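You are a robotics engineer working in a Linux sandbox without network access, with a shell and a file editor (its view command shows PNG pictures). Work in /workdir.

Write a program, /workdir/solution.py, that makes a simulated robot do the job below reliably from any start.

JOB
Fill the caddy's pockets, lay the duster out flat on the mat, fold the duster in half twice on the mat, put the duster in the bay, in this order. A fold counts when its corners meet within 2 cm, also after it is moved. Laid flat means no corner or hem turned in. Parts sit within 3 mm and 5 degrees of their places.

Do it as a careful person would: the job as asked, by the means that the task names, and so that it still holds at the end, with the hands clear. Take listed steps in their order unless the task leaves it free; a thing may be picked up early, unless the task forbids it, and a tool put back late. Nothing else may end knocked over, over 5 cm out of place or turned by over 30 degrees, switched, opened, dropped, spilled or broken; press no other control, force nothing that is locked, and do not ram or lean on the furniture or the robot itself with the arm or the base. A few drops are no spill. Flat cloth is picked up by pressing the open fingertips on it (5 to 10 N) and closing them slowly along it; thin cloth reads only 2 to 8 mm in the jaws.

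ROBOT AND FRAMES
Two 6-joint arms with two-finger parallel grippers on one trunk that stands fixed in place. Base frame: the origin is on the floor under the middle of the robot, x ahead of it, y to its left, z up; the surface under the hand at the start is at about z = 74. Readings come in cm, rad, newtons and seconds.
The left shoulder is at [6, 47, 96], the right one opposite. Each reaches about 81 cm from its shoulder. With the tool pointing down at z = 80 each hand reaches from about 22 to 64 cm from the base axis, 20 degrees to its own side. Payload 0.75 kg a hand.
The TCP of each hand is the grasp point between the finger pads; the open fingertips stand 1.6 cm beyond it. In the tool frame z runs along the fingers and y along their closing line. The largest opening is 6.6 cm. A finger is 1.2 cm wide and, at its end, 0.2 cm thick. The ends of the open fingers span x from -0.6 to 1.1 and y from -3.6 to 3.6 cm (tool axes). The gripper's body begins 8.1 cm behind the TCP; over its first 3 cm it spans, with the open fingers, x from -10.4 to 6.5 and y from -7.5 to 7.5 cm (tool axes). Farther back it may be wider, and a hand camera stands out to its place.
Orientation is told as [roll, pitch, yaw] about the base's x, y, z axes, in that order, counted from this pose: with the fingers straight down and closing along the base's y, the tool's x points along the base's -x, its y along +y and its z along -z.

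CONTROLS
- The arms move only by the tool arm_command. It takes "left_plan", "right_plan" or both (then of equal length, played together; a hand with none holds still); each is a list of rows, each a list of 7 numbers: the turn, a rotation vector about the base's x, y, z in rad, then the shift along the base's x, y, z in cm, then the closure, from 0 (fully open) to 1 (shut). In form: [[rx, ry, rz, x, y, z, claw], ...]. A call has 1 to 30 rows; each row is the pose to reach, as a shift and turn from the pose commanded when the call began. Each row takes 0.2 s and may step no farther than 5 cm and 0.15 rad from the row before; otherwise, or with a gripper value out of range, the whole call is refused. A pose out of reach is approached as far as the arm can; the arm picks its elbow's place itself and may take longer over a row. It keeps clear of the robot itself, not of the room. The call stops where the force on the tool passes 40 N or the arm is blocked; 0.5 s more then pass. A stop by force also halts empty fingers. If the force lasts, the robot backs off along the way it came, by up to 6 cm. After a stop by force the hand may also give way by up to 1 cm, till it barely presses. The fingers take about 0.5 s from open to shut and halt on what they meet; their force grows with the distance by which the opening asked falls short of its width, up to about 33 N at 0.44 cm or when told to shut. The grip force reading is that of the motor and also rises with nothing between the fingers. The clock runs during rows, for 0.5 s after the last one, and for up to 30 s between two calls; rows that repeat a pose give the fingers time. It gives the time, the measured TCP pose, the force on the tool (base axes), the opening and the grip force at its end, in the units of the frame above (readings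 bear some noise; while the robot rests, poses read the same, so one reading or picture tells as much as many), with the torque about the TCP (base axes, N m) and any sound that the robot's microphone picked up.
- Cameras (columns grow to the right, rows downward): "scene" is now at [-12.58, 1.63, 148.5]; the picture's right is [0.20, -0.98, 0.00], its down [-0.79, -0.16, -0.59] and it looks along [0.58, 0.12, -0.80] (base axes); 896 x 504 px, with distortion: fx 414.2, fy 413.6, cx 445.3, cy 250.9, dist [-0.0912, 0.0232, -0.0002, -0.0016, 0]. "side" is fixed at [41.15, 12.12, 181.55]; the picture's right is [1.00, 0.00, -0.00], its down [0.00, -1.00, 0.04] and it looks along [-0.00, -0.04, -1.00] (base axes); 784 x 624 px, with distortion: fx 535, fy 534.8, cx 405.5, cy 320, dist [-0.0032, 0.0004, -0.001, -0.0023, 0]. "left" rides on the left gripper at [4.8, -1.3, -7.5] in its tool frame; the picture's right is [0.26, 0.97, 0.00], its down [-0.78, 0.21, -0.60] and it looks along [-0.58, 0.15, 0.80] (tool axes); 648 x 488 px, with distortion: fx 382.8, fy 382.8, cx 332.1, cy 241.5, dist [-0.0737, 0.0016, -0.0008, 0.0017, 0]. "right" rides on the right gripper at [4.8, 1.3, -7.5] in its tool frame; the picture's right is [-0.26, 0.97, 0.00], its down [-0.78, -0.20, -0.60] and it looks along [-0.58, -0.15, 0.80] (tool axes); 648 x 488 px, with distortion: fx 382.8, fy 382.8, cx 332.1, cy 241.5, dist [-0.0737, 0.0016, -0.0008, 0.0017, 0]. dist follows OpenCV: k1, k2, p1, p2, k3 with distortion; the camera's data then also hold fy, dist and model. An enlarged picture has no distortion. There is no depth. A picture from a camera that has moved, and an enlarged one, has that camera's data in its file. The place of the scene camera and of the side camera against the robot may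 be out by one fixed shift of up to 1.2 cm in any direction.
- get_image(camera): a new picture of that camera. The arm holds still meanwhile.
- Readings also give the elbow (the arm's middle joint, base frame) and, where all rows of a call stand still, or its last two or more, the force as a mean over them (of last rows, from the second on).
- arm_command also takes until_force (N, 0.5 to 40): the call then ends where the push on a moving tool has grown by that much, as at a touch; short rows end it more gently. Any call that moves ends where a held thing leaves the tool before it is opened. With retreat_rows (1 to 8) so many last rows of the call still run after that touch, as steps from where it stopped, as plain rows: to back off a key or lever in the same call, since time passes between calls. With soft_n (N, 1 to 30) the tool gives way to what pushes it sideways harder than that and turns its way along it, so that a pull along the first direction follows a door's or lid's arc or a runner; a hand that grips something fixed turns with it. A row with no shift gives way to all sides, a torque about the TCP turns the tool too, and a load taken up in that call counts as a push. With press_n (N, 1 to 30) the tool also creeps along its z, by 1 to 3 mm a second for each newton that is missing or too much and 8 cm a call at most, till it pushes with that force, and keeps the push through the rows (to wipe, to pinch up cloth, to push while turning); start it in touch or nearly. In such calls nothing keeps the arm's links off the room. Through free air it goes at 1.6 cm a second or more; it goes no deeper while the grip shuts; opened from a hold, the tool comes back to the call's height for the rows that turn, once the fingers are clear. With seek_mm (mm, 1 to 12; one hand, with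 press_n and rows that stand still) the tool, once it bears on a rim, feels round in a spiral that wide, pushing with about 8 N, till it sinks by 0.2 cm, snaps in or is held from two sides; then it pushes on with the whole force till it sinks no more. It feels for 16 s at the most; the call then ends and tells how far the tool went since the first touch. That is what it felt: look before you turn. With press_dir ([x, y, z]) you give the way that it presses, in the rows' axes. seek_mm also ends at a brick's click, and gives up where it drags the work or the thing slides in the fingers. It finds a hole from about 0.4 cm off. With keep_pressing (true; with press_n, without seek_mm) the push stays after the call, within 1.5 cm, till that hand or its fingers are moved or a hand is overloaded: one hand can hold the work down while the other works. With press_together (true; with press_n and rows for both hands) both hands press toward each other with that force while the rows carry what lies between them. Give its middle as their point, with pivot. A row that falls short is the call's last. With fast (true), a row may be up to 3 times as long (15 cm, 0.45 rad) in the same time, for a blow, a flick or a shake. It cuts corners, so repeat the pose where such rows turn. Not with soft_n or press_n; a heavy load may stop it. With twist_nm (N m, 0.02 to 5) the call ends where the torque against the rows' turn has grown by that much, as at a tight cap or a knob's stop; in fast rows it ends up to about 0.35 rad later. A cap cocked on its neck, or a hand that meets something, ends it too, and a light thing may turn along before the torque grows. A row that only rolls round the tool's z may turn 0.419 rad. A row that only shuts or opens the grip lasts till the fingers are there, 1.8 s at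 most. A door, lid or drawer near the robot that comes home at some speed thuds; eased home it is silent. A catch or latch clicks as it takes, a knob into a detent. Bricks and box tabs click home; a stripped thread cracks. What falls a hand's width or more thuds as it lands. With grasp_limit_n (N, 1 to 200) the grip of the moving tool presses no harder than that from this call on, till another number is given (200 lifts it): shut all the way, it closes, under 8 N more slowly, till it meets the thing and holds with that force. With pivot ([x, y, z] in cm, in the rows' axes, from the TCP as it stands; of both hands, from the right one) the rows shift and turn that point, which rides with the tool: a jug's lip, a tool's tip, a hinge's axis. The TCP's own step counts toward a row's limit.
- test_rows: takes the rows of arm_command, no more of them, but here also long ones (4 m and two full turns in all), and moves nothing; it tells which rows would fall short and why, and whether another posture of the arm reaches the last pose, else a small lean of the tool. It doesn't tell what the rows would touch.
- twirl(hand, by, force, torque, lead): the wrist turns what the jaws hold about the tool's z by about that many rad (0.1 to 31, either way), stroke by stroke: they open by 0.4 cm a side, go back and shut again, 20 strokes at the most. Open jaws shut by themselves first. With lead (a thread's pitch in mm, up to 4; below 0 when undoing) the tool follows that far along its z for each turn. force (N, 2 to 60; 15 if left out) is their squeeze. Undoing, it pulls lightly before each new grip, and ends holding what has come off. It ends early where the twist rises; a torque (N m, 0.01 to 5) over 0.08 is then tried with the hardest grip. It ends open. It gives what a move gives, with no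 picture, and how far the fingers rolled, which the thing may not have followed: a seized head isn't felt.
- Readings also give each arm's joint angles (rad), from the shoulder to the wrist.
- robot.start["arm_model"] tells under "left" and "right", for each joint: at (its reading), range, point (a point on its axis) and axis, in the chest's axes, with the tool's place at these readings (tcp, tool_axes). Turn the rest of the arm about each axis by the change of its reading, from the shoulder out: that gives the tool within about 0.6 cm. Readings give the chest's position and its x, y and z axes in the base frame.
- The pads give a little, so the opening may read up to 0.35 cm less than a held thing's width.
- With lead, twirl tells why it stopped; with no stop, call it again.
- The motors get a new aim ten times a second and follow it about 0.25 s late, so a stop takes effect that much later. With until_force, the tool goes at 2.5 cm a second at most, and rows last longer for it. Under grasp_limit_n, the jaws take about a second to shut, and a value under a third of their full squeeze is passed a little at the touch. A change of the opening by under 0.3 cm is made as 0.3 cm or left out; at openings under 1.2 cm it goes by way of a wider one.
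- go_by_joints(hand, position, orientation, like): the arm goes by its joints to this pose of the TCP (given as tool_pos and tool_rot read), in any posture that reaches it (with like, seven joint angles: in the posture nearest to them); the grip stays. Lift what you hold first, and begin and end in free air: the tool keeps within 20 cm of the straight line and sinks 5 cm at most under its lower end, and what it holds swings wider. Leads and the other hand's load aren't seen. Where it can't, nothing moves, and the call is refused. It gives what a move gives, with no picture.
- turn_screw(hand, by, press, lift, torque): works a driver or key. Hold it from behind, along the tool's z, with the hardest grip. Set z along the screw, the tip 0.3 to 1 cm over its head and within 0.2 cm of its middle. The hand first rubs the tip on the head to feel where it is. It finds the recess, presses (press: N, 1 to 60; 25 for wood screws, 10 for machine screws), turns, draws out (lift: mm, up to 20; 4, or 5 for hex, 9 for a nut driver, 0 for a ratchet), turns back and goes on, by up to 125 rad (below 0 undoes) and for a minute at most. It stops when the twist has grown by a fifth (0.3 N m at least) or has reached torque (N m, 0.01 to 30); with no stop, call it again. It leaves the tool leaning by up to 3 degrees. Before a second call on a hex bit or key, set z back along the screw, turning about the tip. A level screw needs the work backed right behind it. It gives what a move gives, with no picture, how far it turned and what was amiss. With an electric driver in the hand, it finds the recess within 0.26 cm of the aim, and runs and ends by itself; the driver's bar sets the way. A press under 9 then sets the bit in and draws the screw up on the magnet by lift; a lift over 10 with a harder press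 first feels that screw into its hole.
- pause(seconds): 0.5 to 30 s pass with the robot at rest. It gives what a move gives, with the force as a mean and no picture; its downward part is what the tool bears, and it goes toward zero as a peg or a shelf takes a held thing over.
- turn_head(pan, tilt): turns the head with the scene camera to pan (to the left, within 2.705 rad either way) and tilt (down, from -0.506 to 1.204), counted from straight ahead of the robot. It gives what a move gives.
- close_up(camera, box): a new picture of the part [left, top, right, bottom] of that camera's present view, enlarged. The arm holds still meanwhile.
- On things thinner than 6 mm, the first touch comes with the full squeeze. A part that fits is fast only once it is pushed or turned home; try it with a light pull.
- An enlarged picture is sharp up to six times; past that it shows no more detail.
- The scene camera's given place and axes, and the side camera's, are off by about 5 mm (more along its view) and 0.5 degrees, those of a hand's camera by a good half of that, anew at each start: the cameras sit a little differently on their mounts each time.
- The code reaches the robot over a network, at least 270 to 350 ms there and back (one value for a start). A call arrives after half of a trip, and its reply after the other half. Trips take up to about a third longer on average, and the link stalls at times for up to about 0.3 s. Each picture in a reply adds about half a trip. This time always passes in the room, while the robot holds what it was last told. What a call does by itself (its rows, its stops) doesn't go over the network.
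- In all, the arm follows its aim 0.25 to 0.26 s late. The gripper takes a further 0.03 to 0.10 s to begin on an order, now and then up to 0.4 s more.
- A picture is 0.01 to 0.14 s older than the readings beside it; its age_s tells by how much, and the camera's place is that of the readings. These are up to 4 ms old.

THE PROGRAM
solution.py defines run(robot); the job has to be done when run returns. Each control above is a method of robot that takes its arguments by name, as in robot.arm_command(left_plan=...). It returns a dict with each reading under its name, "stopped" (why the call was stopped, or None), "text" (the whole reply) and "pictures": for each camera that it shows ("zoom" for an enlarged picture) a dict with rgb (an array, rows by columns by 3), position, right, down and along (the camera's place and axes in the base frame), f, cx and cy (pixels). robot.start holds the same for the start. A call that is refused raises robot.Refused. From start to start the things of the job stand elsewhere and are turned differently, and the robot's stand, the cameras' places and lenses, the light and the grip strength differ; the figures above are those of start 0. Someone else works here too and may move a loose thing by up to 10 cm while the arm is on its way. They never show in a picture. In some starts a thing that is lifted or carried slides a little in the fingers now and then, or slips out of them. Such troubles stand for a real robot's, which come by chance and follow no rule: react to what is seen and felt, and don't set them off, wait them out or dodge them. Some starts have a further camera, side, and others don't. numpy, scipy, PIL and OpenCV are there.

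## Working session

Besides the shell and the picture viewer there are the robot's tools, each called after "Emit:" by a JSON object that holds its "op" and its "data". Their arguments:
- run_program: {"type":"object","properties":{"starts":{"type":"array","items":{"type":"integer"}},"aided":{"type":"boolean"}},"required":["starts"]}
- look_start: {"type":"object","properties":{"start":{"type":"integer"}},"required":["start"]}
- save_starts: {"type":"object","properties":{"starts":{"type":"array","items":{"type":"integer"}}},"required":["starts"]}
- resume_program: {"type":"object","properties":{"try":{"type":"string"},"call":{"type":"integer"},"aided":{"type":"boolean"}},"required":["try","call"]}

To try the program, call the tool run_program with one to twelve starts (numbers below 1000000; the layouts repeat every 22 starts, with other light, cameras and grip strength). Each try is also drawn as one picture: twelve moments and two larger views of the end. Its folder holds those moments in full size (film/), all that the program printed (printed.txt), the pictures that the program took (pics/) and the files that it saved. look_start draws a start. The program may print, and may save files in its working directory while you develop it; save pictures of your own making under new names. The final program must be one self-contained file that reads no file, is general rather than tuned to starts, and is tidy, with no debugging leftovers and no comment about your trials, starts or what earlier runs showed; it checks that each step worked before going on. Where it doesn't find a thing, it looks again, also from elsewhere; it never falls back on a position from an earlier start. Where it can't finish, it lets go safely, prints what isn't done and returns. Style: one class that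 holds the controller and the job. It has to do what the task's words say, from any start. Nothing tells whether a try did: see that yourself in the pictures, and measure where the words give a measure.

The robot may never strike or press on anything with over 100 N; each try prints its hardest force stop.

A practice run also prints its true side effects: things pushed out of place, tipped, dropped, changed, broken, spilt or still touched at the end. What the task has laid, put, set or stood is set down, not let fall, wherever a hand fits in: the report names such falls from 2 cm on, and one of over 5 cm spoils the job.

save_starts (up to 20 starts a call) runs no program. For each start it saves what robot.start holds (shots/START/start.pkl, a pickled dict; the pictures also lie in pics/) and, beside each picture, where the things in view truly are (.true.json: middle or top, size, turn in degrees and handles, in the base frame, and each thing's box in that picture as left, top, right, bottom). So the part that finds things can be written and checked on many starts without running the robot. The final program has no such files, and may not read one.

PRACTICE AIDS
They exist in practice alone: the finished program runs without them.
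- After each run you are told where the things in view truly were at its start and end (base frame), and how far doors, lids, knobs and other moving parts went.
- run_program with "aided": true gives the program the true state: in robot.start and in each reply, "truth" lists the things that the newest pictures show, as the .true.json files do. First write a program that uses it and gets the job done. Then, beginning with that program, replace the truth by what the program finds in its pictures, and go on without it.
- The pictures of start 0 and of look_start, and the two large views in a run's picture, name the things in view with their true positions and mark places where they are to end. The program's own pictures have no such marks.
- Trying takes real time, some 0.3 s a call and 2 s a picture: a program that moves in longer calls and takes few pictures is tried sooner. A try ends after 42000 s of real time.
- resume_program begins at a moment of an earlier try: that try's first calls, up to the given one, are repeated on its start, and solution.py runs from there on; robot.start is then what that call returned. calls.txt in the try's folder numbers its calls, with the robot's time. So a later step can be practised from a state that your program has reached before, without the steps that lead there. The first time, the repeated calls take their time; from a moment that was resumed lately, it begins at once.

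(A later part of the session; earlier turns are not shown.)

View /workdir/v/s.png

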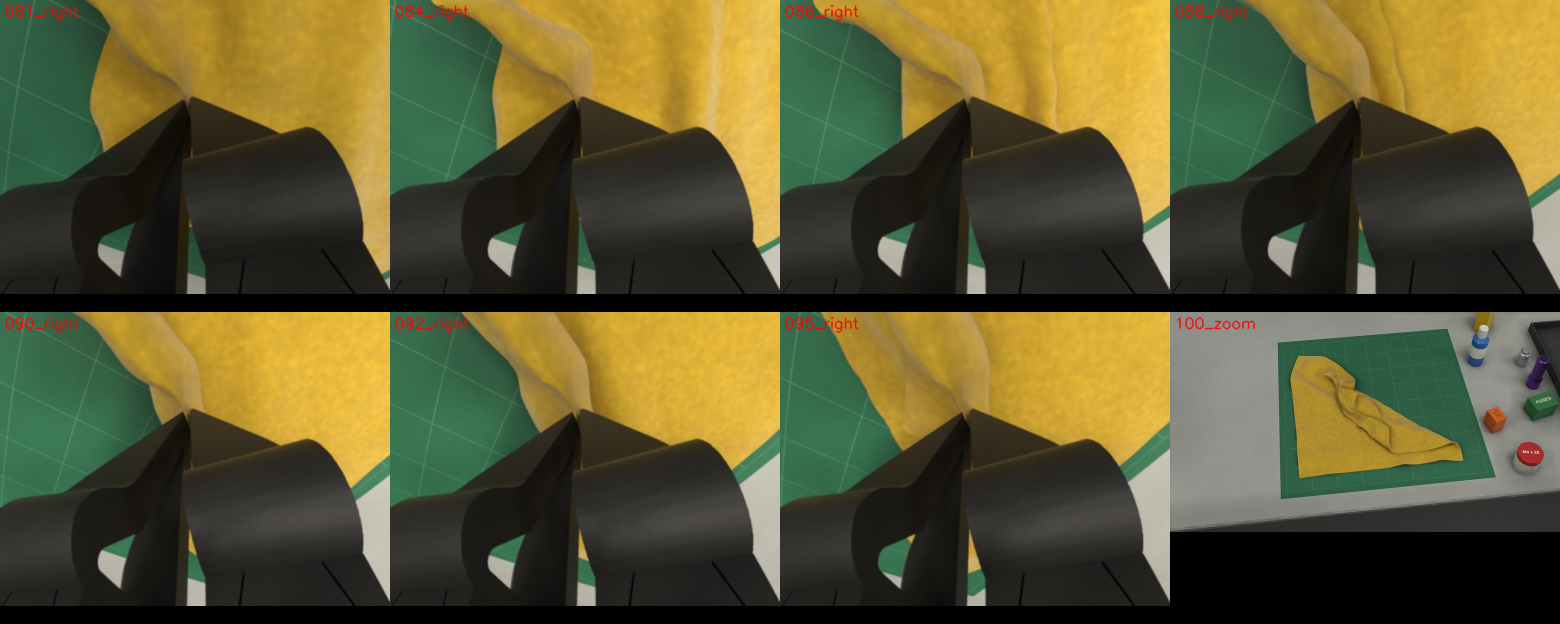

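```bash
cd /workdir; wc -l src/*.py dev/*.py; cat src/f_duster.py
```

```text
   393 src/a_geom.py
   125 src/b_cloth.py
   321 src/c_parts.py
   201 src/d_ctrl.py
   295 src/e_caddy.py
   311 src/f_duster.py
     3 dev/build.py
    40 dev/cl.py
   130 dev/cl2.py
    39 dev/cl3.py
    12 dev/corner.py
    82 dev/dbg.py
    15 dev/ear.py
  1646 dev/job.py
     7 dev/last.py
   111 dev/lib.py
    10 dev/multi.py
    23 dev/pa.py
     8 dev/pick.py
    27 dev/pv.py
    17 dev/rep.py
    15 dev/sheet.py
    24 dev/states.py
    10 dev/t1.py
    10 dev/t10.py
     9 dev/t11.py
    13 dev/t12.py
    13 dev/t13.py
    12 dev/t14.py
    13 dev/t15.py
    18 dev/t16.py
     3 dev/t17.py
    14 dev/t18.py
    14 dev/t19.py
    10 dev/t2.py
     9 dev/t20.py
    12 dev/t21.py
    31 dev/t22.py
    16 dev/t23.py
     9 dev/t24.py
    10 dev/t25.py
    19 dev/t3.py
     8 dev/t4.py
     8 dev/t5.py
     7 dev/t6.py
     5 dev/t7.py
    18 dev/t8.py
    16 dev/t9.py
    43 dev/tipdata.py
    77 dev/vis0.py
  4282 total

    # ------------------------------------------------------------ handling cloth

    def tip(self, hand):
        place, axes = self.pose(hand)
        return place + tip_offset(axes)

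    def is_clear(self, place, axes, gap):
        """Whether the gripper keeps off the table, the robot's deck and the back of the bench."""
        points = body(place, axes, gap)
        x, height = points[:, 0], points[:, 2] - TABLE
        base = min(norm(points[:, :2] - arm.shoulder[:2]).min() for arm in self.arms.values())
        return not (np.any(height[16:] < 0.7) or np.any((x < 18.3) & (height < 9.5)) or base < 11.8
                    or np.any((x > self.mat.centre[0] + 22 + 0.3 * height) & (height < 28)))

    def stance(self, hand, spot, yaw, lean=0.0, gap=4.5):
        """A pose with level fingertips at the spot, leaning as near to the given angle as can be."""
        for tried in sorted(np.arange(-0.5, 0.78, 0.06), key=lambda angle: abs(angle - lean)):
            pose = tip_pose(spot, tool_axes(yaw, tried))
            if reaches(self.arms[hand], *pose) and self.is_clear(*pose, gap):
                return pose
        return None

    def reaching(self, hand, spot, height, yaw, lean=0.0):
        """A pose with the fingertips at the spot: tilted and turned away from the shoulder as far as needed."""
        spot = at_height(spot, height)
        out = unit((spot - self.arms[hand].shoulder)[:2])
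        twist = wrap(heading(out) - yaw)
        for short in np.arange(0, 30, 1.5):
            for tilt, share in sorted(product(np.arange(0, 1.2, 0.04), (0, 0.1, 0.25)), key=lambda c: c[0] + 3 * c[1]):
                axes = turn(tilt * np.r_[-across(out), 0]) @ tool_axes(yaw + share * twist, lean)
                pose = tip_pose(spot - np.r_[short * out, 0], axes)
                if reaches(self.arms[hand], *pose) and self.is_clear(*pose, 0.0):
                    return pose
        return self.goal(hand)

    def carry(self, paths, speed=14.0, **options):
        """Lead the fingertips through waypoints (spot, height, yaw, lean)."""
        return self.travel({hand: [self.reaching(hand, *point) for point in path] for hand, path in paths.items()},
                           speed=speed, **options)

    def correct(self, poses, deeper=0.0):
        """Add what the tools lack of these poses to their command."""
        paths = {}
        for hand, (place, axes) in poses.items():
            now, goal = self.pose(hand), self.goal(hand)
            paths[hand] = [(goal[0] + place - now[0] - deeper * UP, axes @ now[1].T @ goal[1])]
        self.travel(paths, speed=6, rest=1)

    def come_down(self, poses, gap, clear=8.0):
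        """Bring open fingers over these poses, and gently down into them."""
        paths = {}
        for hand, (place, axes) in poses.items():
            start = self.goal(hand)[0]
            paths[hand] = [(np.r_[start[:2], max(start[2], place[2] + clear)],), (place + clear * UP, axes, gap),
                           (place + 1.5 * UP,)]
        self.travel(paths, rest=1)
        self.correct(poses, -0.6)
        self.correct(poses)

    def gather(self, hands, slide=np.zeros(3), **options):
        """Shut the fingers slowly along the cloth."""
        paths = {}
        for hand in hands:
            place, gap = self.goal(hand)[0], self.gap[hand]
            steps = [gap] * (4 if options else 1) + list(np.arange(gap - 0.65, 1.6, -0.65)) + [1.3, 0.55, 0.0]
            paths[hand] = [(place + slide * (1 - step / gap), None, step) for step in steps]
        self.travel(paths, **options)

    def holds_cloth(self, hand):
        return self.opening(hand) > 0.08

    def take_up(self, hands):
        """Raise a pinch a little, and grip anew where the fingers have jammed short of full force."""
        low = {hand: self.pose(hand)[0] for hand in hands}
        self.travel({hand: [(self.goal(hand)[0] + 2.8 * UP,)] for hand in hands}, speed=8, rest=1)
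        for hand in hands:
            self.aim[hand][0][2] = self.reading(hand)[0][2] + 0.7
        for _ in range(3):
            weak = [hand for hand in hands if self.holds_cloth(hand) and self.state[hand + "_grasp_force"] < 12]
            if not weak:
                break
            self.travel({hand: [(low[hand] + 0.3 * UP,), (), (None, None, 1.3), (None, None, 0.0), self.goal(hand)]
                         for hand in weak}, rest=1)

    def pinch(self, poses, gap=4.5, inward=None):
        """Press the open fingertips on the cloth and pinch it up. True if every hand has it.

        A hand that comes up empty tries again, a little nearer to the inward point if one is given.
        """
        empty = dict(poses)
        for _ in range(3):
            self.come_down(empty, gap)
            self.gather(empty, press_n=4, press_dir=[0, 0, -1])
            self.take_up(empty)
            empty = {hand: (place if inward is None else place + np.r_[1.2 * unit(inward - place[:2]), 0], axes)
                     for hand, (place, axes) in empty.items() if not self.holds_cloth(hand)}
            if not empty:
                break
        return all(map(self.holds_cloth, poses))

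    def smooth_out(self, hands, sweep):
        """Set a pinch down and open the fingers along the cloth, so that it lies flat again."""
        self.correct({hand: (self.pose(hand)[0] + (TABLE + 0.15 - self.tip(hand)[2]) * UP, self.pose(hand)[1])
                      for hand in hands}, 0.3)
        self.travel({hand: [(self.goal(hand)[0] + np.r_[sweep, 0], None, 4.5)] for hand in hands}, rows=4, rest=1)
        self.park(*hands)

    def let_go(self, hands, sweep=np.zeros(2)):
        """Open the fingers and draw them out of the cloth."""
        paths = {}
        for hand in hands:
            place = self.goal(hand)[0]
            paths[hand] = [(None, None, 2.2), (place + np.r_[sweep, 0.5], None, 3.2), (place + np.r_[1.3 * sweep, 7],)]
        self.travel(paths, speed=8)
        self.park(*hands)

    # ------------------------------------------------------------ opening the duster

    def see_duster(self):
        """The duster's outline from an enlarged picture, looking round for it if need be."""
        region = square(self.mat.centre + [0, 4], [23, 29])
        for _ in range(3):
            duster = find_duster(self.scene(at_height(region, 0.0)), self.mat)
            if duster and duster.whole:
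                return duster
            duster = find_duster(self.scene(), self.mat)
            if duster:
                region = square(duster.centre, 27)
        return duster

    def work_centre(self):
        """The place on the mat for the open duster that both arms reach best."""
        room = MAT_HALF - CLOTH / 2 - 1.5
        return np.clip([44.0, 0.0], self.mat.centre - room, self.mat.centre + room)

    def pinch_near(self, hand, duster, tip, yaw, lean, within):
        """The best pinch at an outline's tip with both fingertips well on the cloth, and its cost."""
        offsets = np.mgrid[-7:7.1:0.35, -7:7.1:0.35].reshape(2, -1).T
        middles = tip.spot + offsets[depth_in(duster.outline, tip.spot + offsets) > 1.2]
        parallax = np.clip(4 * tip.rough - 0.6, 0, 1.5) * unit(tip.spot - duster.view.place[:2])
        options = []
        for change in np.linspace(-within, within, 13):
            ends = square([0, 0], [1.05, 2.25], yaw + change)
            depth = depth_in(duster.outline, middles + np.vstack([ends, ends + parallax])[:, None]).min(0)
            costs = norm(middles - tip.spot) + 6 * np.maximum(0.7 - depth, 0)
            if len(costs):
                options.append((costs.min() + 1.2 * abs(change), middles[costs.argmin()], yaw + change))
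        for cost, middle, facing in sorted(options, key=lambda option: option[0]):
            pose = self.stance(hand, at_height(middle, 0.3), facing, lean)
            if pose:
                return Bag(pose=pose, cost=cost, yaw=facing)
        return None

    def pinch_pair(self, duster, tips):
        """Pinches for both hands at two tips of the outline, facing one another, or None."""
        line = np.pi / 2 + wrap(heading(tips[LEFT].spot - tips[RIGHT].spot) - np.pi / 2)
        if abs(line - np.pi / 2) > 1.9:
            return None
        for lean in (0.3, 0.7):
            grips = {hand: self.pinch_near(hand, duster, tips[hand], line - np.pi * (hand == LEFT), lean, 1.5)
                     for hand in SIDE}
            if not all(grips.values()):
                return None
            if cdist(*(body(*grip.pose, 4.5) for grip in grips.values())).min() > 3:
                return grips
        return None

    def best_pair(self, duster, tips):
        """The best two-handed pass that the arms can make, or None."""
        pairs = [(pair_merit(duster, a, b), a, b) for a, b in permutations(tips, 2) if norm(a.spot - b.spot) > 14]
        best = None
        for merit, a, b in sorted(pairs, key=lambda pair: -pair[0])[:24]:
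            grips = self.pinch_pair(duster, {LEFT: a, RIGHT: b}) if best is None or merit > best.merit else None
            if grips:
                merit -= 0.02 * sum(max(grip.cost - 3.5, 0) for grip in grips.values())
                if best is None or merit > best.merit:
                    best = Bag(merit=merit, grips=grips, way=np.sign((duster.centre - a.spot) @ across(a.spot - b.spot)))
        return best

    def best_single(self, duster, tips):
        """The tip that is most likely a corner, as a hand and its pinch."""
        for tip in sorted(tips, key=lambda tip: -tip.odds - 0.02 * norm(tip.spot - duster.centre)):
            for hand in SIDE:
                grip = self.pinch_near(hand, duster, tip, heading(tip.spot - self.arms[hand].shoulder[:2]), 0.0, 1.5)
                if grip:
                    return hand, grip
        return None

    def hold_apart(self, centre, width, height, line=np.pi / 2):
        """Waypoints for both hands at the ends of a level line."""
        lean = float(np.interp(width, [12, 22], [0.75, 0.3]))
        return {hand: (np.asarray(centre) + SIDE[hand] * width / 2 * toward(line), height,
                       line - np.pi * (hand == LEFT), lean) for hand in SIDE}

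    def carry_apart(self, lines, **options):
        lines = [self.hold_apart(*line) for line in lines]
        return self.carry({hand: [line[hand] for line in lines] for hand in SIDE}, **options)

    def hand_span(self):
        return float(norm(self.tip(LEFT) - self.tip(RIGHT)))

    def hang_between(self, centre, width, height, **options):
        """Lift what both hands hold, and swing it square to the robot."""
        left, right = self.tip(LEFT)[:2], self.tip(RIGHT)[:2]
        start, twist = (left + right) / 2, wrap(heading(left - right) - np.pi / 2)
        self.carry_apart([(start + part ** 2 * (centre - start), width, part * height,
                           np.pi / 2 + twist * (1 - part ** 2)) for part in np.linspace(0.25, 1, 4)], **options)

    def pull_taut(self, centre, width, height):
        """Draw the hands apart till the cloth holds them back."""
        while width < 42 and width - self.hand_span() < 1.7 and all(map(self.holds_cloth, SIDE)):
            width += 2.0
            self.carry_apart([(centre, width, height)], rest=1)
        return self.hand_span() + 0.8

    def spread(self, duster, plan):
        """Hang the duster between two pinches and lay it down on the mat, moving along x."""
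        if not self.pinch({hand: grip.pose for hand, grip in plan.grips.items()}, inward=duster.centre):
            self.smooth_out(SIDE, [0, 0])
            return
        centre, width, way = self.work_centre(), self.hand_span() + 0.8, np.array([plan.way, 0])
        self.hang_between(centre - 8 * way, width, 30.0)
        width = self.pull_taut(centre - 8 * way, width, 30.0)
        end = centre + (CLOTH / 2 - 4.8) * way
        self.carry_apart([(end - 29 * way, width, 30.0)], rest=3)
        self.carry_apart([(end - back * way, width, height) for back, height in ((26.5, 24.5), (2, 3.0), (0, 1.0))])
        self.smooth_out(SIDE, 2.6 * way)
        self.laid = [end + [0, side * width / 2] for side in (1, -1)]

    def trail(self, duster, hand, grip):
        """Hang the duster from one pinch, so that it untwists, and trail it across the mat."""
        if not self.pinch({hand: grip.pose}, inward=duster.centre):
            self.park(hand)
            return
        start, end = self.work_centre() + {LEFT: [[-1, -14], [-6, 22]], RIGHT: [[13, 6], [-12, -12]]}[hand]
        yaw = heading(start - self.arms[hand].shoulder[:2])
        self.carry({hand: [(self.tip(hand), 15.0, grip.yaw), ((self.tip(hand)[:2] + start) / 2, 38.0, yaw),
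                           (start, 40.0, yaw)]}, speed=16)
        self.carry({hand: [(start + part * (end - start), height, yaw)
                           for part, height in ((0.1, 32.0), (0.9, 4.5), (1.0, 1.5))]})
        self.smooth_out([hand], 1.5 * unit(end - start))
        self.laid = [end, end]

    def open_further(self, duster, afresh):
        """One pass toward a flat duster: between both hands, or, afresh, from one."""
        tips = outline_tips(duster, self.laid)
        plan = None if afresh else self.best_pair(duster, tips)
        single = None if plan else self.best_single(duster, tips)
        if plan:
            self.spread(duster, plan)
        elif single:
            self.trail(duster, *single)

    # ------------------------------------------------------------ folding

    def is_on_mat(self, shape):
        return bool(np.abs((shape.corners - self.mat.centre) @ about_z(self.mat.yaw)[:2, :2]).max() < MAT_HALF)

    def first_fold_pinches(self, shape):
        """Pinches at both ends of the flat duster's middle line, or None if it doesn't lie right."""
        if not (has_shape(shape, CLOTH, CLOTH, 1.0) and self.is_on_mat(shape) and abs(shape.yaw) < 0.35):
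            return None
        far_left, near_left, near_right, far_right = shape.corners
        ends = {}
        for hand, far, near in ((LEFT, far_left, near_left), (RIGHT, far_right, near_right)):
            slack = np.clip(CLOTH - 0.2 - norm(far - near), 0, 1) * np.sign(self.laid[0][0] - shape.centre[0])
            ends[hand] = (far + near) / 2 + (0.2 + slack / 2) * unit(far - near)
        line = heading(ends[LEFT] - ends[RIGHT])
        poses = {hand: self.stance(hand, at_height(ends[hand] - 2.2 * SIDE[hand] * toward(line), 0.3),
                                   line - np.pi * (hand == LEFT), 0.3) for hand in SIDE}
        return poses if all(poses.values()) else None

    def fold_lengthwise(self, poses):
        """Hang the duster from its middle line and lay it down with the crease toward the robot."""
        if not self.pinch(poses):
            self.smooth_out(SIDE, [0, 0])
            return
        width = self.hand_span() + 0.8
        end = np.array([np.clip(42, *(self.mat.centre[0] + np.array([-8, 8]))) - 6.0, self.work_centre()[1]])
        self.hang_between(end + [16, 0], width, 16.0, speed=10, rest=3)
        self.carry_apart([(end + [back, 0], width, height) for back, height in ((12, 12.5), (2, 3.3), (0, 1.2))], speed=10)
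        self.let_go(SIDE, np.array([-3.0, 0]))
        self.laid = [end + [0, side * width / 2] for side in (1, -1)]

    def fold_across(self, shape):
        """Fold the strip in half toward the caddy.

        A pinch takes only the upper layer, except at the crease. So a ridge is raised there first;
        it runs across both layers, and the fingers then close on it at the strip's middle.
        """
        hand = LEFT if shape.centre[1] > 3 else RIGHT
        out = toward(shape.yaw)
        middle = shape.centre + 0.4 * across(out)
        crease = self.stance(hand, at_height(middle - (shape.size[0] / 2 - 1.7) * out, 0.3), shape.yaw, gap=6.5)
        ridge = self.stance(hand, at_height(middle, 0.45), shape.yaw)
        if not (crease and ridge and self.pinch({hand: crease}, 6.5)):
            self.park(hand)
            return
        self.travel({hand: [(crease[0] + 4 * UP,), (crease[0] + 0.3 * UP,), (None, None, 2.0), (crease[0] + 6 * UP,)]}, speed=7)
        self.come_down({hand: ridge}, 4.5, 5.0)
        self.gather([hand])
        self.take_up([hand])
        if self.opening(hand) < 0.34:
            self.smooth_out([hand], [0, 0])
            return
        end = np.array([middle[0], self.work_centre()[1] - 12])
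        self.carry({hand: [(middle, 11.0, shape.yaw), (end + [0, 15], 16.0, 0.0)]}, speed=10, rest=3)
        self.carry({hand: [(end + [0, back], height, 0.0) for back, height in ((11, 12.5), (2, 3.8), (0, 1.5))]}, speed=10)
        self.let_go([hand], np.array([0, -3.0]))
        self.laid = [end + [side * CLOTH / 4, 0] for side in (1, -1)]
```

```bash
cd /workdir; cat src/a_geom.py src/b_cloth.py
```

```text
"""Fill the service caddy, then lay the duster flat, fold it twice and stow it in the bay.

Lengths are in cm and angles in rad. All places are told in a table frame: the base frame as the
scene camera sees it once that camera has been levelled on the cutting mat. Each arm is calibrated
into the same frame from its hand camera's pictures of the mat.
"""
from collections import Counter
from functools import lru_cache, partial
from itertools import chain, permutations, product
from operator import attrgetter, itemgetter
from types import SimpleNamespace as Bag

import cv2
import numpy as np
from scipy import ndimage
from scipy.optimize import least_squares
from scipy.spatial.distance import cdist
from scipy.spatial.transform import Rotation

LEFT, RIGHT = "left", "right"
SIDE = {LEFT: 1.0, RIGHT: -1.0}
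UP = np.array([0.0, 0.0, 1.0])
TABLE = 74.0
DOWNWARD = np.diag([-1.0, 1.0, -1.0])
FULL_GAP = 6.59
TIP = np.array([0.3, 0.0, 1.65])
HAND_CAMERA = np.array([4.8, 0.0, -7.5])
ROW_TIME = 0.2
MAT_HALF, MAT_CELL = 18.5, 37.0 / 8.5


# ---------------------------------------------------------------- geometry

def turn(vector):
    return cv2.Rodrigues(np.asarray(vector, float))[0]


def turn_of(matrix):
    return Rotation.from_matrix(matrix).as_rotvec()


def about_y(angle):
    c, s = np.cos(angle), np.sin(angle)
    return np.array([[c, 0, s], [0, 1, 0], [-s, 0, c]])


def about_z(angle):
    c, s = np.cos(angle), np.sin(angle)
    return np.array([[c, -s, 0], [s, c, 0], [0, 0, 1]])


def wrap(angle, period=2 * np.pi):
    return (angle + period / 2) % period - period / 2


def norm(vectors):
    return np.linalg.norm(vectors, axis=-1)


def unit(vectors):
    vectors = np.asarray(vectors, float)
    return vectors / np.maximum(norm(vectors), 1e-9)[..., None]


def heading(vector):
    return float(np.arctan2(vector[1], vector[0]))


def toward(angle):
    return np.array([np.cos(angle), np.sin(angle)])


def across(vectors):
    """The plane vectors turned a quarter to the left."""
    vectors = np.asarray(vectors, float)
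    return np.stack([-vectors[..., 1], vectors[..., 0]], -1)


def at_height(points, height):
    """The plane points raised to this height over the table."""
    points = np.asarray(points, float)[..., :2]
    return np.concatenate([points, np.broadcast_to(TABLE + height, points.shape[:-1])[..., None]], -1)


def square(centre, half, yaw=0.0):
    """Corners of a rectangle, counter-clockwise from the one at +x, +y."""
    return np.asarray(centre)[:2] + (np.array([[1, 1], [-1, 1], [-1, -1], [1, -1]]) * half) @ about_z(yaw)[:2, :2].T


def tool_axes(yaw, lean=0.0):
    """A tool that faces yaw, closes level and across it, and leans its fingers forward."""
    return about_z(yaw) @ about_y(np.pi - lean)


# ---------------------------------------------------------------- kinematics

def arm_shape(model, chest, side):
    """Link lengths of an arm, with room for the errors that the calibration finds."""
    point, tcp = np.array(model["point"]), np.array(model["tcp"])
    upper = point[3] - point[1]
    slope = np.arctan2(upper[:2] @ toward(-side * model["at"][0]), upper[2])
    return Bag(side=side, shoulder=point[1] + chest, upper=norm(upper), crank=slope - model["at"][1],
               fore=norm(point[5] - point[3]), hand=norm(tcp - point[5]),
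               limits=np.delete(np.array(model["range"]), 2, 0), errors=np.zeros(15))


def forward(arm, q):
    swing, elbow = about_z(-arm.side * q[0]), q[1] + q[2]
    axes = swing @ about_y(elbow) @ about_z(-arm.side * q[3]) @ about_y(q[4]) @ about_z(-arm.side * q[5])
    wrist = (arm.upper * about_y(q[1] + arm.crank) + arm.fore * about_y(elbow))[:, 2]
    return arm.shoulder + swing @ wrist + arm.hand * axes[:, 2], axes


def inverse(arm, place, axes, spare=1e-3):
    """Joint angles with the elbow up and the wrist bent down; a stretched arm if out of reach."""
    wrist = place - arm.hand * axes[:, 2] - arm.shoulder
    span = min(norm(wrist), arm.upper + arm.fore - spare)
    slope = np.arctan2(norm(wrist[:2]), wrist[2])
    up = np.arccos(np.clip((arm.upper ** 2 + span ** 2 - arm.fore ** 2) / (2 * arm.upper * span), -1, 1))
    down = np.arccos(np.clip((arm.fore ** 2 + span ** 2 - arm.upper ** 2) / (2 * arm.fore * span), -1, 1))
    rest = (about_z(heading(wrist)) @ about_y(slope + down)).T @ axes
    return np.array([-arm.side * heading(wrist), slope - up - arm.crank, up + down + arm.crank,
                     -arm.side * np.arctan2(rest[1, 2], rest[0, 2]), np.arccos(np.clip(rest[2, 2], -1, 1)),
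                     -arm.side * np.arctan2(rest[2, 1], -rest[2, 0])])


def true_pose(arm, place, axes, errors=None):
    """Where the tool really is when the motors read this pose."""
    errors = arm.errors if errors is None else errors
    place, axes = forward(arm, inverse(arm, place, axes) + errors[:6])
    return place + errors[6:9], axes


def motor_pose(arm, place, axes):
    """What the motors must read for the tool to be really at this pose, or as near as the arm reaches."""
    q = inverse(arm, place - arm.errors[6:9], axes, 0.9) - arm.errors[:6]
    return forward(arm, np.clip(q, arm.limits[:, 0] + 0.03, arm.limits[:, 1] - 0.03))


def reaches(arm, place, axes, spare=1.2):
    """Whether the arm takes this pose clear of its limits and of a straight wrist."""
    place = place - arm.errors[6:9]
    if norm(place - arm.hand * axes[:, 2] - arm.shoulder) > arm.upper + arm.fore - spare:
        return False
    q = inverse(arm, place, axes) - arm.errors[:6]
    inside = np.all(q > arm.limits[:, 0] + 0.12) and np.all(q < arm.limits[:, 1] - [0.12, 0.06, 0.12, 0.12, 0.12, 0.12])
    return bool(inside and q[4] > 0.25 and abs(q[3]) < 1.9)


def rows_between(arms, starts, ends, stride, twist, least):
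    """Even steps from one (place, axes, gap) of each hand to another, none longer than given.

    The tools go straight, and turn the way that their joints can follow.
    """
    angles = {hand: [inverse(arms[hand], *pose[:2]) for pose in (starts[hand], ends[hand])] for hand in starts}

    def between(hand, part):
        (place, _, gap), (q, end_q) = starts[hand], angles[hand]
        return (place + part * (ends[hand][0] - place), forward(arms[hand], q + part * (end_q - q))[1],
                gap + part * (ends[hand][2] - gap))

    count = least
    for hand in starts:
        axes = [between(hand, part)[1] for part in np.linspace(0, 1, 7)]
        swing = 6 * max(norm(turn_of(after @ before.T)) for before, after in zip(axes, axes[1:]))
        count = max(count, norm(ends[hand][0] - starts[hand][0]) / stride, swing / twist)
    count = int(np.ceil(count - 1e-6))
    return [{hand: between(hand, part) for hand in starts} for part in np.arange(1, count + 1) / count]


def run_up(arm, place, axes):
    """Waypoints down to a pose that leave each joint running one fixed way, so that its friction repeats."""
    q = inverse(arm, place, axes)
    rise = inverse(arm, place + 1.5 * UP, axes) - q
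    return [forward(arm, q + np.where(rise > -1e-3, 1, -1) * np.maximum(np.abs(rise), 0.022)), (), (place, axes)]


@lru_cache(None)
def hull_of(gap):
    """Points on the gripper's outside in the tool frame; the first eight are the finger ends."""
    points = []
    for z in (1.65, 0.8, *np.arange(0.0, -7.1, -1.0)):
        half, thick = min(0.6 + 0.27 * (1.7 - z), 2.4), min(0.25 + 0.52 * (1.7 - z), 4.0)
        points += [[0.3 + x, side * (gap / 2 + y), z] for x in np.linspace(-half, half, 2 if z > 0 else 4)
                   for side in (-1, 1) for y in np.linspace(0, thick, 2 if z > -2 else 3)]
    blocks = [((-2, -0.5, 1, 2.5), np.linspace(-7.5, 7.5, 11), (-8, -11)),
              ((3.7, 5.1, 6.5), np.linspace(-2.7, 2.7, 5), (-5.6, -7.1, -8.6)),
              (np.linspace(-12, -3.5, 7), np.linspace(-3, 3, 5), (-8, -11.5, -15)),
              ((-4, 0, 4), (-4, 0, 4), (-15, -20, -23))]
    return np.array(points + [[x, y, z] for xs, ys, zs in blocks for x in xs for y in ys for z in zs], float)


def body(place, axes, gap):
    return place + hull_of(gap) @ axes.T


def tip_offset(axes):
    """From the TCP to the point midway between the fingertips' lowest edges."""
    return axes @ (TIP + [0.6 * np.clip(-axes[2, 0] / 0.2, -1, 1), 0, 0])


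def tip_pose(spot, axes):
    return spot - tip_offset(axes), axes


# ---------------------------------------------------------------- cameras

def view_of(picture):
    u, _, vt = np.linalg.svd(np.stack([picture["right"], picture["down"], picture["along"]], 1))
    return Bag(rgb=picture["rgb"], axes=u @ vt, place=np.array(picture["position"], float),
               focal=np.array([picture["f"], picture.get("fy", picture["f"])], float),
               centre=np.array([picture["cx"], picture["cy"]], float),
               dist=np.array(picture.get("dist", np.zeros(5)), float), maps={})


def posed(view, place, axes):
    return Bag(**{**vars(view), "place": place, "axes": axes})


def nudged(view, change, pivot):
    """The view turned by change[:3] about the pivot, then shifted by change[3:]."""
    rotation = turn(change[:3])
    return posed(view, pivot + rotation @ (view.place - pivot) + change[3:], rotation @ view.axes)


def project(view, points):
    local = (np.asarray(points, float) - view.place) @ view.axes
    x, y = np.moveaxis(local[..., :2] / np.maximum(local[..., 2:], 1e-3), -1, 0)
    k1, k2, p1, p2, k3 = view.dist
    r2 = np.minimum(x * x + y * y, 2.5)
    gain = 1 + r2 * (k1 + r2 * (k2 + r2 * k3))
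    bent = [x * gain + 2 * p1 * x * y + p2 * (r2 + 2 * x * x), y * gain + p1 * (r2 + 2 * y * y) + 2 * p2 * x * y]
    return np.stack(bent, -1) * view.focal + view.centre


def rays(view, pixels):
    plain = (np.asarray(pixels, float) - view.centre) / view.focal
    if view.dist.any() and plain.size:
        plain = cv2.undistortPoints(plain.reshape(-1, 1, 2), np.eye(3), view.dist).reshape(plain.shape)
    return np.concatenate([plain, np.ones(plain.shape[:-1] + (1,))], -1) @ view.axes.T


def on_level(view, pixels, height=0.0):
    """Where the pixels' rays meet the level plane at this height over the table."""
    ray = rays(view, pixels)
    return view.place + ray * ((TABLE + height - view.place[2]) / np.minimum(ray[..., 2], -0.02))[..., None]


def in_picture(view, pixels, margin=3):
    size = np.array(view.rgb.shape[1::-1])
    return np.all((pixels > margin) & (pixels < size - 1 - margin), -1)


def sample(image, pixels, outside=np.nan):
    flat = np.asarray(pixels, np.float32).reshape(-1, 2)
    grid = np.concatenate([flat, np.zeros((1000 - len(flat) % 1000, 2), np.float32)]).reshape(-1, 1000, 2)
    values = cv2.remap(image.astype(np.float32, copy=False), grid, None, cv2.INTER_LINEAR,
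                       borderMode=cv2.BORDER_CONSTANT, borderValue=(outside,) * 4)
    return values.reshape((-1,) + image.shape[2:])[:len(flat)].reshape(np.shape(pixels)[:-1] + image.shape[2:])


def colours(view):
    """Smoothed, white-balanced colour, hue (degrees), saturation and value of a view, and its plainest masks."""
    if not view.maps:
        smooth = cv2.GaussianBlur(view.rgb.astype(np.float32), (0, 0), 0.8)
        sparse = smooth[::6, ::6].reshape(-1, 3)
        greys = sparse[(np.ptp(sparse, axis=1) < 0.2 * sparse.max(1)) & (sparse.max(1) > 70)]
        if len(greys) > 200:
            smooth /= np.median(greys / greys.mean(1, keepdims=True), 0)
        hue, sat, val = cv2.split(cv2.cvtColor(smooth, cv2.COLOR_RGB2HSV))
        view.maps.update(smooth=smooth, hue=hue, sat=sat, val=val,
                         green=(hue > 115) & (hue < 180) & (sat > 0.3) & (val > 35),
                         pale=(sat < 0.2) & (val > 95))
    return Bag(**view.maps)


def peak_offsets(score, steps, least, weight=1.0):
    """For each row of scores, the place of its best peak between the steps, and whether it has one."""
    score = np.nan_to_num(score)
    peaks = (score == ndimage.maximum_filter1d(score, 3, 1)) & (score > least)
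    rating = (score * weight * peaks)[:, 1:-1]
    best = rating.argmax(1) + 1
    before, top, after = (score[np.arange(len(best)), best + k] for k in (-1, 0, 1))
    shift = 0.5 * (before - after) / np.minimum(before - 2 * top + after, -1e-6)
    return steps[best] + np.clip(shift, -1, 1) * (steps[1] - steps[0]), rating.max(1) > 0


def profiles(view, image, points, tangents, steps):
    """Cuts through the image across model edges: their pixels, normals (to the left) and values."""
    pixels = project(view, points)
    along = unit(project(view, points + 0.05 * tangents) - pixels)
    normals = -across(along)
    cuts = pixels[:, None] + steps[None, :, None] * normals[:, None]
    return pixels, normals, np.mean([sample(image, cuts + k * along[:, None]) for k in (-1.5, 0, 1.5)], 0)


def misfit(view, match):
    return np.sum((project(view, match.points) - match.pixels) * match.normals, -1)


# ---------------------------------------------------------------- the mat

def mat_lines(mat):
    """Points on the mat's grid lines and on its rim, their tangents, and which lie on the grid."""
    run = np.arange(-17.0, 17.1, 0.85)
    free = run[np.abs(wrap(run, MAT_CELL)) > 0.4]
    lines = [(k * MAT_CELL, free, side) for k in range(-4, 5) for side in (0, 1)]
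    lines += [(MAT_HALF, run, side) for side in range(4)]
    points, tangents, grid = [], [], []
    for offset, stops, side in lines:
        out = toward(mat.yaw + side * np.pi / 2)
        points.append(at_height(mat.centre + offset * out - stops[:, None] * across(out), 0.0))
        tangents.append(np.tile(np.r_[-across(out), 0], (len(stops), 1)))
        grid.append(np.full(len(stops), offset < MAT_HALF))
    return np.vstack(points), np.vstack(tangents), np.concatenate(grid)


def match_mat(view, mat, reach):
    points, tangents, grid = mat_lines(mat)
    seen = in_picture(view, project(view, points)) & ((points - view.place) @ view.axes[:, 2] > 3)
    maps, steps = colours(view), np.arange(-reach - 3, reach + 3.1, 0.5)
    pixels, normals, cut = profiles(view, np.dstack([maps.smooth[..., 0], maps.green]),
                                    points[seen], tangents[seen], steps)
    red, green = cut[..., 0], cut[..., 1]
    inner, middle, outer = red[:, :-12], red[:, 6:-6], red[:, 12:]
    line = (middle - (inner + outer) / 2) * (middle > np.maximum(inner, outer)) * (green[:, 12:] > 0.9)
    rim = (red[:, 8:-4] - red[:, 4:-8]) / 4 * (green[:, 12:] < 0.1)
    offsets, good = peak_offsets(np.where(grid[seen, None], line, rim) * (green[:, :-12] > 0.9), steps[6:-6], 3.5)
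    return Bag(points=points[seen][good], normals=normals[good],
               pixels=(pixels + offsets[:, None] * normals)[good])


def mat_votes(view, stride):
    """Sparse pixels that show mat (+1) or bare table (-1)."""
    maps = colours(view)
    green = cv2.morphologyEx(maps.green.astype(np.uint8), cv2.MORPH_OPEN, np.ones((5, 5), np.uint8))
    votes = (green * 1.0 - maps.pale)[::stride, ::stride]
    rows, columns = np.nonzero(votes)
    return np.stack([columns, rows], -1) * float(stride), votes[rows, columns]


def mat_overlap(spots, votes, centre, yaw, softness):
    local = (spots[:, :2] - centre) @ about_z(yaw)[:2, :2]
    wrong = np.minimum((MAT_HALF - np.abs(local).max(1)) * votes, 0)
    return np.sqrt(np.log1p((wrong / softness) ** 2))


def find_mat(view):
    """The mat's centre and yaw as this view shows them, or None."""
    pixels, votes = mat_votes(view, 3)
    spots = on_level(view, pixels)
    near = norm(spots[:, :2]) < 110
    if np.sum(votes[near] > 0) < 150:
        return None
    guess = np.r_[np.median(spots[near & (votes > 0), :2], 0), 0.0]
    near &= norm(spots[:, :2] - guess[:2]) < 36
    fits = []
    for guess[2] in (-0.5, 0.0, 0.5):
        fit = least_squares(lambda a: mat_overlap(spots[near], votes[near], a[:2], a[2], 2.0), guess)
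        fits.append(least_squares(lambda a: mat_overlap(spots[near], votes[near], a[:2], a[2], 0.4), fit.x))
    best = min(fits, key=lambda fit: fit.cost).x
    return Bag(centre=best[:2], yaw=wrap(best[2], np.pi / 2))


def align_to_mat(view, mat, pivot, rough):
    """The view moved till it agrees with the mat, with the edge matches that bear it out, or None."""
    if rough:
        pixels, votes = mat_votes(view, 8)
        change = np.zeros(6)
        for softness in (1.0, 0.3):
            change = least_squares(lambda a: np.r_[
                mat_overlap(on_level(nudged(view, a, pivot), pixels), votes, mat.centre, mat.yaw, softness),
                a[:3] / 0.03, a[3:] / 0.2], change, max_nfev=25).x
        view = nudged(view, change, pivot)
    for reach in (13, 6, 3):
        match = match_mat(view, mat, reach)
        if len(match.points) < 80:
            return None
        fit = least_squares(lambda a: np.r_[misfit(nudged(view, a, pivot), match), 3 * a[:3], 0.1 * a[3:]],
                            np.zeros(6), loss="cauchy", f_scale=reach / 6)
        view = nudged(view, fit.x, pivot)
    good = np.abs(misfit(view, match)) < 0.7
    if good.mean() < 0.7 or good.sum() < 80:
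        return None
    return view, Bag(**{key: value[good] for key, value in vars(match).items()})


def hand_view(arm, shot, errors=None):
    """A hand camera's picture with the place that the camera really had."""
    errors = arm.errors if errors is None else errors
    place, axes = true_pose(arm, *shot.reading, errors)
    mount = shot.reading[1].T @ (shot.view.place - shot.reading[0]) + errors[9:12]
    return posed(shot.view, place + axes @ mount, axes @ turn(errors[12:]) @ shot.reading[1].T @ shot.view.axes)


# ---------------------------------------------------------------- the duster

CLOTH = 29.3
OUTLINE_STEP = 0.25
CORNER_WEIGHTS = [4.0, 0.8, -0.9, -3.0, -2.0, 1.9, -3.2]


def yellowness(view):
    red, green, blue = np.moveaxis(colours(view).smooth, -1, 0)
    return (np.minimum(red, green) - blue - 1.5 * np.maximum(0.68 * red - green, 0)) / (red + green + blue + 25)


def find_duster(view, mat):
    """The largest yellow patch on the bench, as an even, counter-clockwise outline on the table."""
    score = yellowness(view)
    bench = np.zeros(score.shape, np.uint8)
    rim = np.linspace(square(mat.centre, [25, 62]), np.roll(square(mat.centre, [25, 62]), -1, 0), 12, axis=1)
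    cv2.fillPoly(bench, [project(view, at_height(rim.reshape(-1, 2), 1.0)).astype(np.int32)], 1)
    labels, count = ndimage.label((score > 0.16) & (bench > 0))
    if not count:
        return None
    patch = labels == np.bincount(labels[labels > 0]).argmax()
    mask = ndimage.binary_dilation(patch, iterations=4) & (score > 0.45 * np.median(score[patch]))
    pixels = max(cv2.findContours(mask.astype(np.uint8), cv2.RETR_EXTERNAL, cv2.CHAIN_APPROX_NONE)[0], key=len)[:, 0]
    spots = ndimage.gaussian_filter1d(on_level(view, pixels, 0.2)[:, :2], 1.5, axis=0, mode="wrap")
    area = cv2.contourArea(spots.astype(np.float32), True)
    if abs(area) < 60:
        return None
    spots = np.vstack([spots, spots[:1]])[::int(np.sign(area))]
    run = np.r_[0, np.cumsum(norm(np.diff(spots, axis=0)))]
    outline = np.stack([np.interp(np.arange(0, run[-1], OUTLINE_STEP), run, row) for row in spots.T], -1)
    moments = cv2.moments(outline.astype(np.float32))
    return Bag(outline=outline, area=abs(area), view=view, whole=bool(in_picture(view, pixels).all()),
               centre=np.array([moments["m10"], moments["m01"]]) / moments["m00"])


def depth_in(outline, points):
    """How far plane points lie inside an outline; below zero outside."""
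    flat = np.reshape(points, (-1, 2))
    distances = cdist(flat, outline)
    nearest = distances.argmin(1)
    inward = across(np.roll(outline, -2, 0) - np.roll(outline, 2, 0))[nearest]
    return (distances.min(1) * np.sign(np.sum((flat - outline[nearest]) * inward, -1))).reshape(np.shape(points)[:-1])


def bends(outline, reach):
    """How far the outline turns left at each point, between chords of this length."""
    steps = int(round(reach / OUTLINE_STEP))
    before, after = outline - np.roll(outline, steps, 0), np.roll(outline, -steps, 0) - outline
    return np.arctan2(np.sum(across(before) * after, -1), np.sum(before * after, -1))


def bulge(outline, first, last):
    """How far the outline strays from its chord between two of its points."""
    run = np.roll(outline, -first, 0)[:(last - first) % len(outline) + 1]
    return float(np.abs((run - run[0]) @ across(unit(run[-1] - run[0]))).max())


def cloth_near(duster, spot, radius, step):
    """Pixels of the cloth round a spot, clear of its outline."""
    offsets = np.mgrid[-radius:radius:step, -radius:radius:step].reshape(2, -1).T
    points = spot + offsets[norm(offsets) < radius]
    depth = depth_in(duster.outline, points)
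    return project(duster.view, at_height(points[depth >= min(0.35, depth.max())], 0.2))


def outline_tips(duster, laid):
    """The points of the outline, each with the odds that it is one of the duster's own corners.

    A corner is crisp and evenly lit, and lies far from where the duster was last held. The end of
    a fold is blunt, has a grey sheen, or has an inner edge running into it.
    """
    outline, smooth = duster.outline, colours(duster.view).smooth
    light = cv2.GaussianBlur(np.log(smooth[..., 0] + smooth[..., 1] + 10), (0, 0), 0.6)
    slope, yellow = np.hypot(*np.gradient(light)), yellowness(duster.view)
    whole = cloth_near(duster, duster.centre, 20, 0.7)
    plain_slope, plain_yellow = (np.median(sample(image, whole, 0)) for image in (slope, yellow))
    trailing = np.zeros(len(outline)) if laid is None else cdist(outline, np.linspace(*laid, 30)).min(1)
    fine, middle = bends(outline, 0.5), bends(outline, 2.0)
    sharp = bends(outline, 0.75) + middle
    tips = []
    for index in np.nonzero((sharp == ndimage.maximum_filter1d(sharp, 19, mode="wrap")) & (middle > 0.5))[0]:
        close, wide = (cloth_near(duster, outline[index], radius, 0.2) for radius in (2.0, 4.0))
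        rough = np.ptp(np.percentile(sample(light, wide, 0), [3, 97]))
        signs = [min(fine[index], 1.3), min(middle[index], 1.6),
                 np.log(np.percentile(sample(slope, close, 0), 97) / plain_slope + 0.01),
                 1 - np.percentile(sample(yellow, close, 0), 5) / plain_yellow, rough,
                 trailing[index] / max(trailing.max(), 1), 1]
        tips.append(Bag(index=int(index), spot=outline[index], rough=rough, signs=signs,
                        odds=float(1 / (1 + np.exp(-np.dot(CORNER_WEIGHTS, signs))))))
    return tips


def pair_merit(duster, a, b):
    """What a pass from two tips is worth: most when they are the ends of one hem."""
    length = norm(a.spot - b.spot)
    strays = min(bulge(duster.outline, a.index, b.index), bulge(duster.outline, b.index, a.index))
    hem = np.exp(-(strays / 2.0) ** 2) * min(length / 27, 1) ** 2 * (length < CLOTH + 2)
    both, neither = a.odds * b.odds, (1 - a.odds) * (1 - b.odds)
    return (both * (0.85 + 0.15 * hem if length < CLOTH + 2 else 0.55)
            + (1 - both - neither) * (0.3 + 0.4 * hem) + neither * 0.15)


def fit_rectangle(outline):
    """The rectangle that follows most of an outline, and how far the outline strays from it."""
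    centre, size, angle = cv2.minAreaRect(outline.astype(np.float32))
    yaw = wrap(np.radians(angle), np.pi / 2)
    size = size if abs(wrap(np.radians(angle), np.pi)) <= np.pi / 4 else size[::-1]

    def outside(a):
        return (np.abs((outline - a[:2]) @ about_z(a[4])[:2, :2]) - a[2:4]).max(1)

    a = least_squares(outside, np.r_[centre, np.array(size) / 2, yaw], loss="soft_l1", f_scale=0.15).x
    ideal = square(a[:2], a[2:4], a[4])
    corners = np.array([outline[(outline @ toward(a[4] + (k + 0.5) * np.pi / 2)).argmax()] for k in range(4)])
    return Bag(centre=a[:2], size=2 * a[2:4], yaw=a[4], corners=corners, blunt=norm(corners - ideal),
               stray=float(np.abs(outside(a)).max()))


def has_shape(shape, depth, width, within):
    """Whether a fitted rectangle is a whole one of about this size along x and along y."""
    return bool(np.abs(shape.size - [depth, width]).max() < within and shape.stray < within
                and shape.blunt.max() < 1.3 * within)
```

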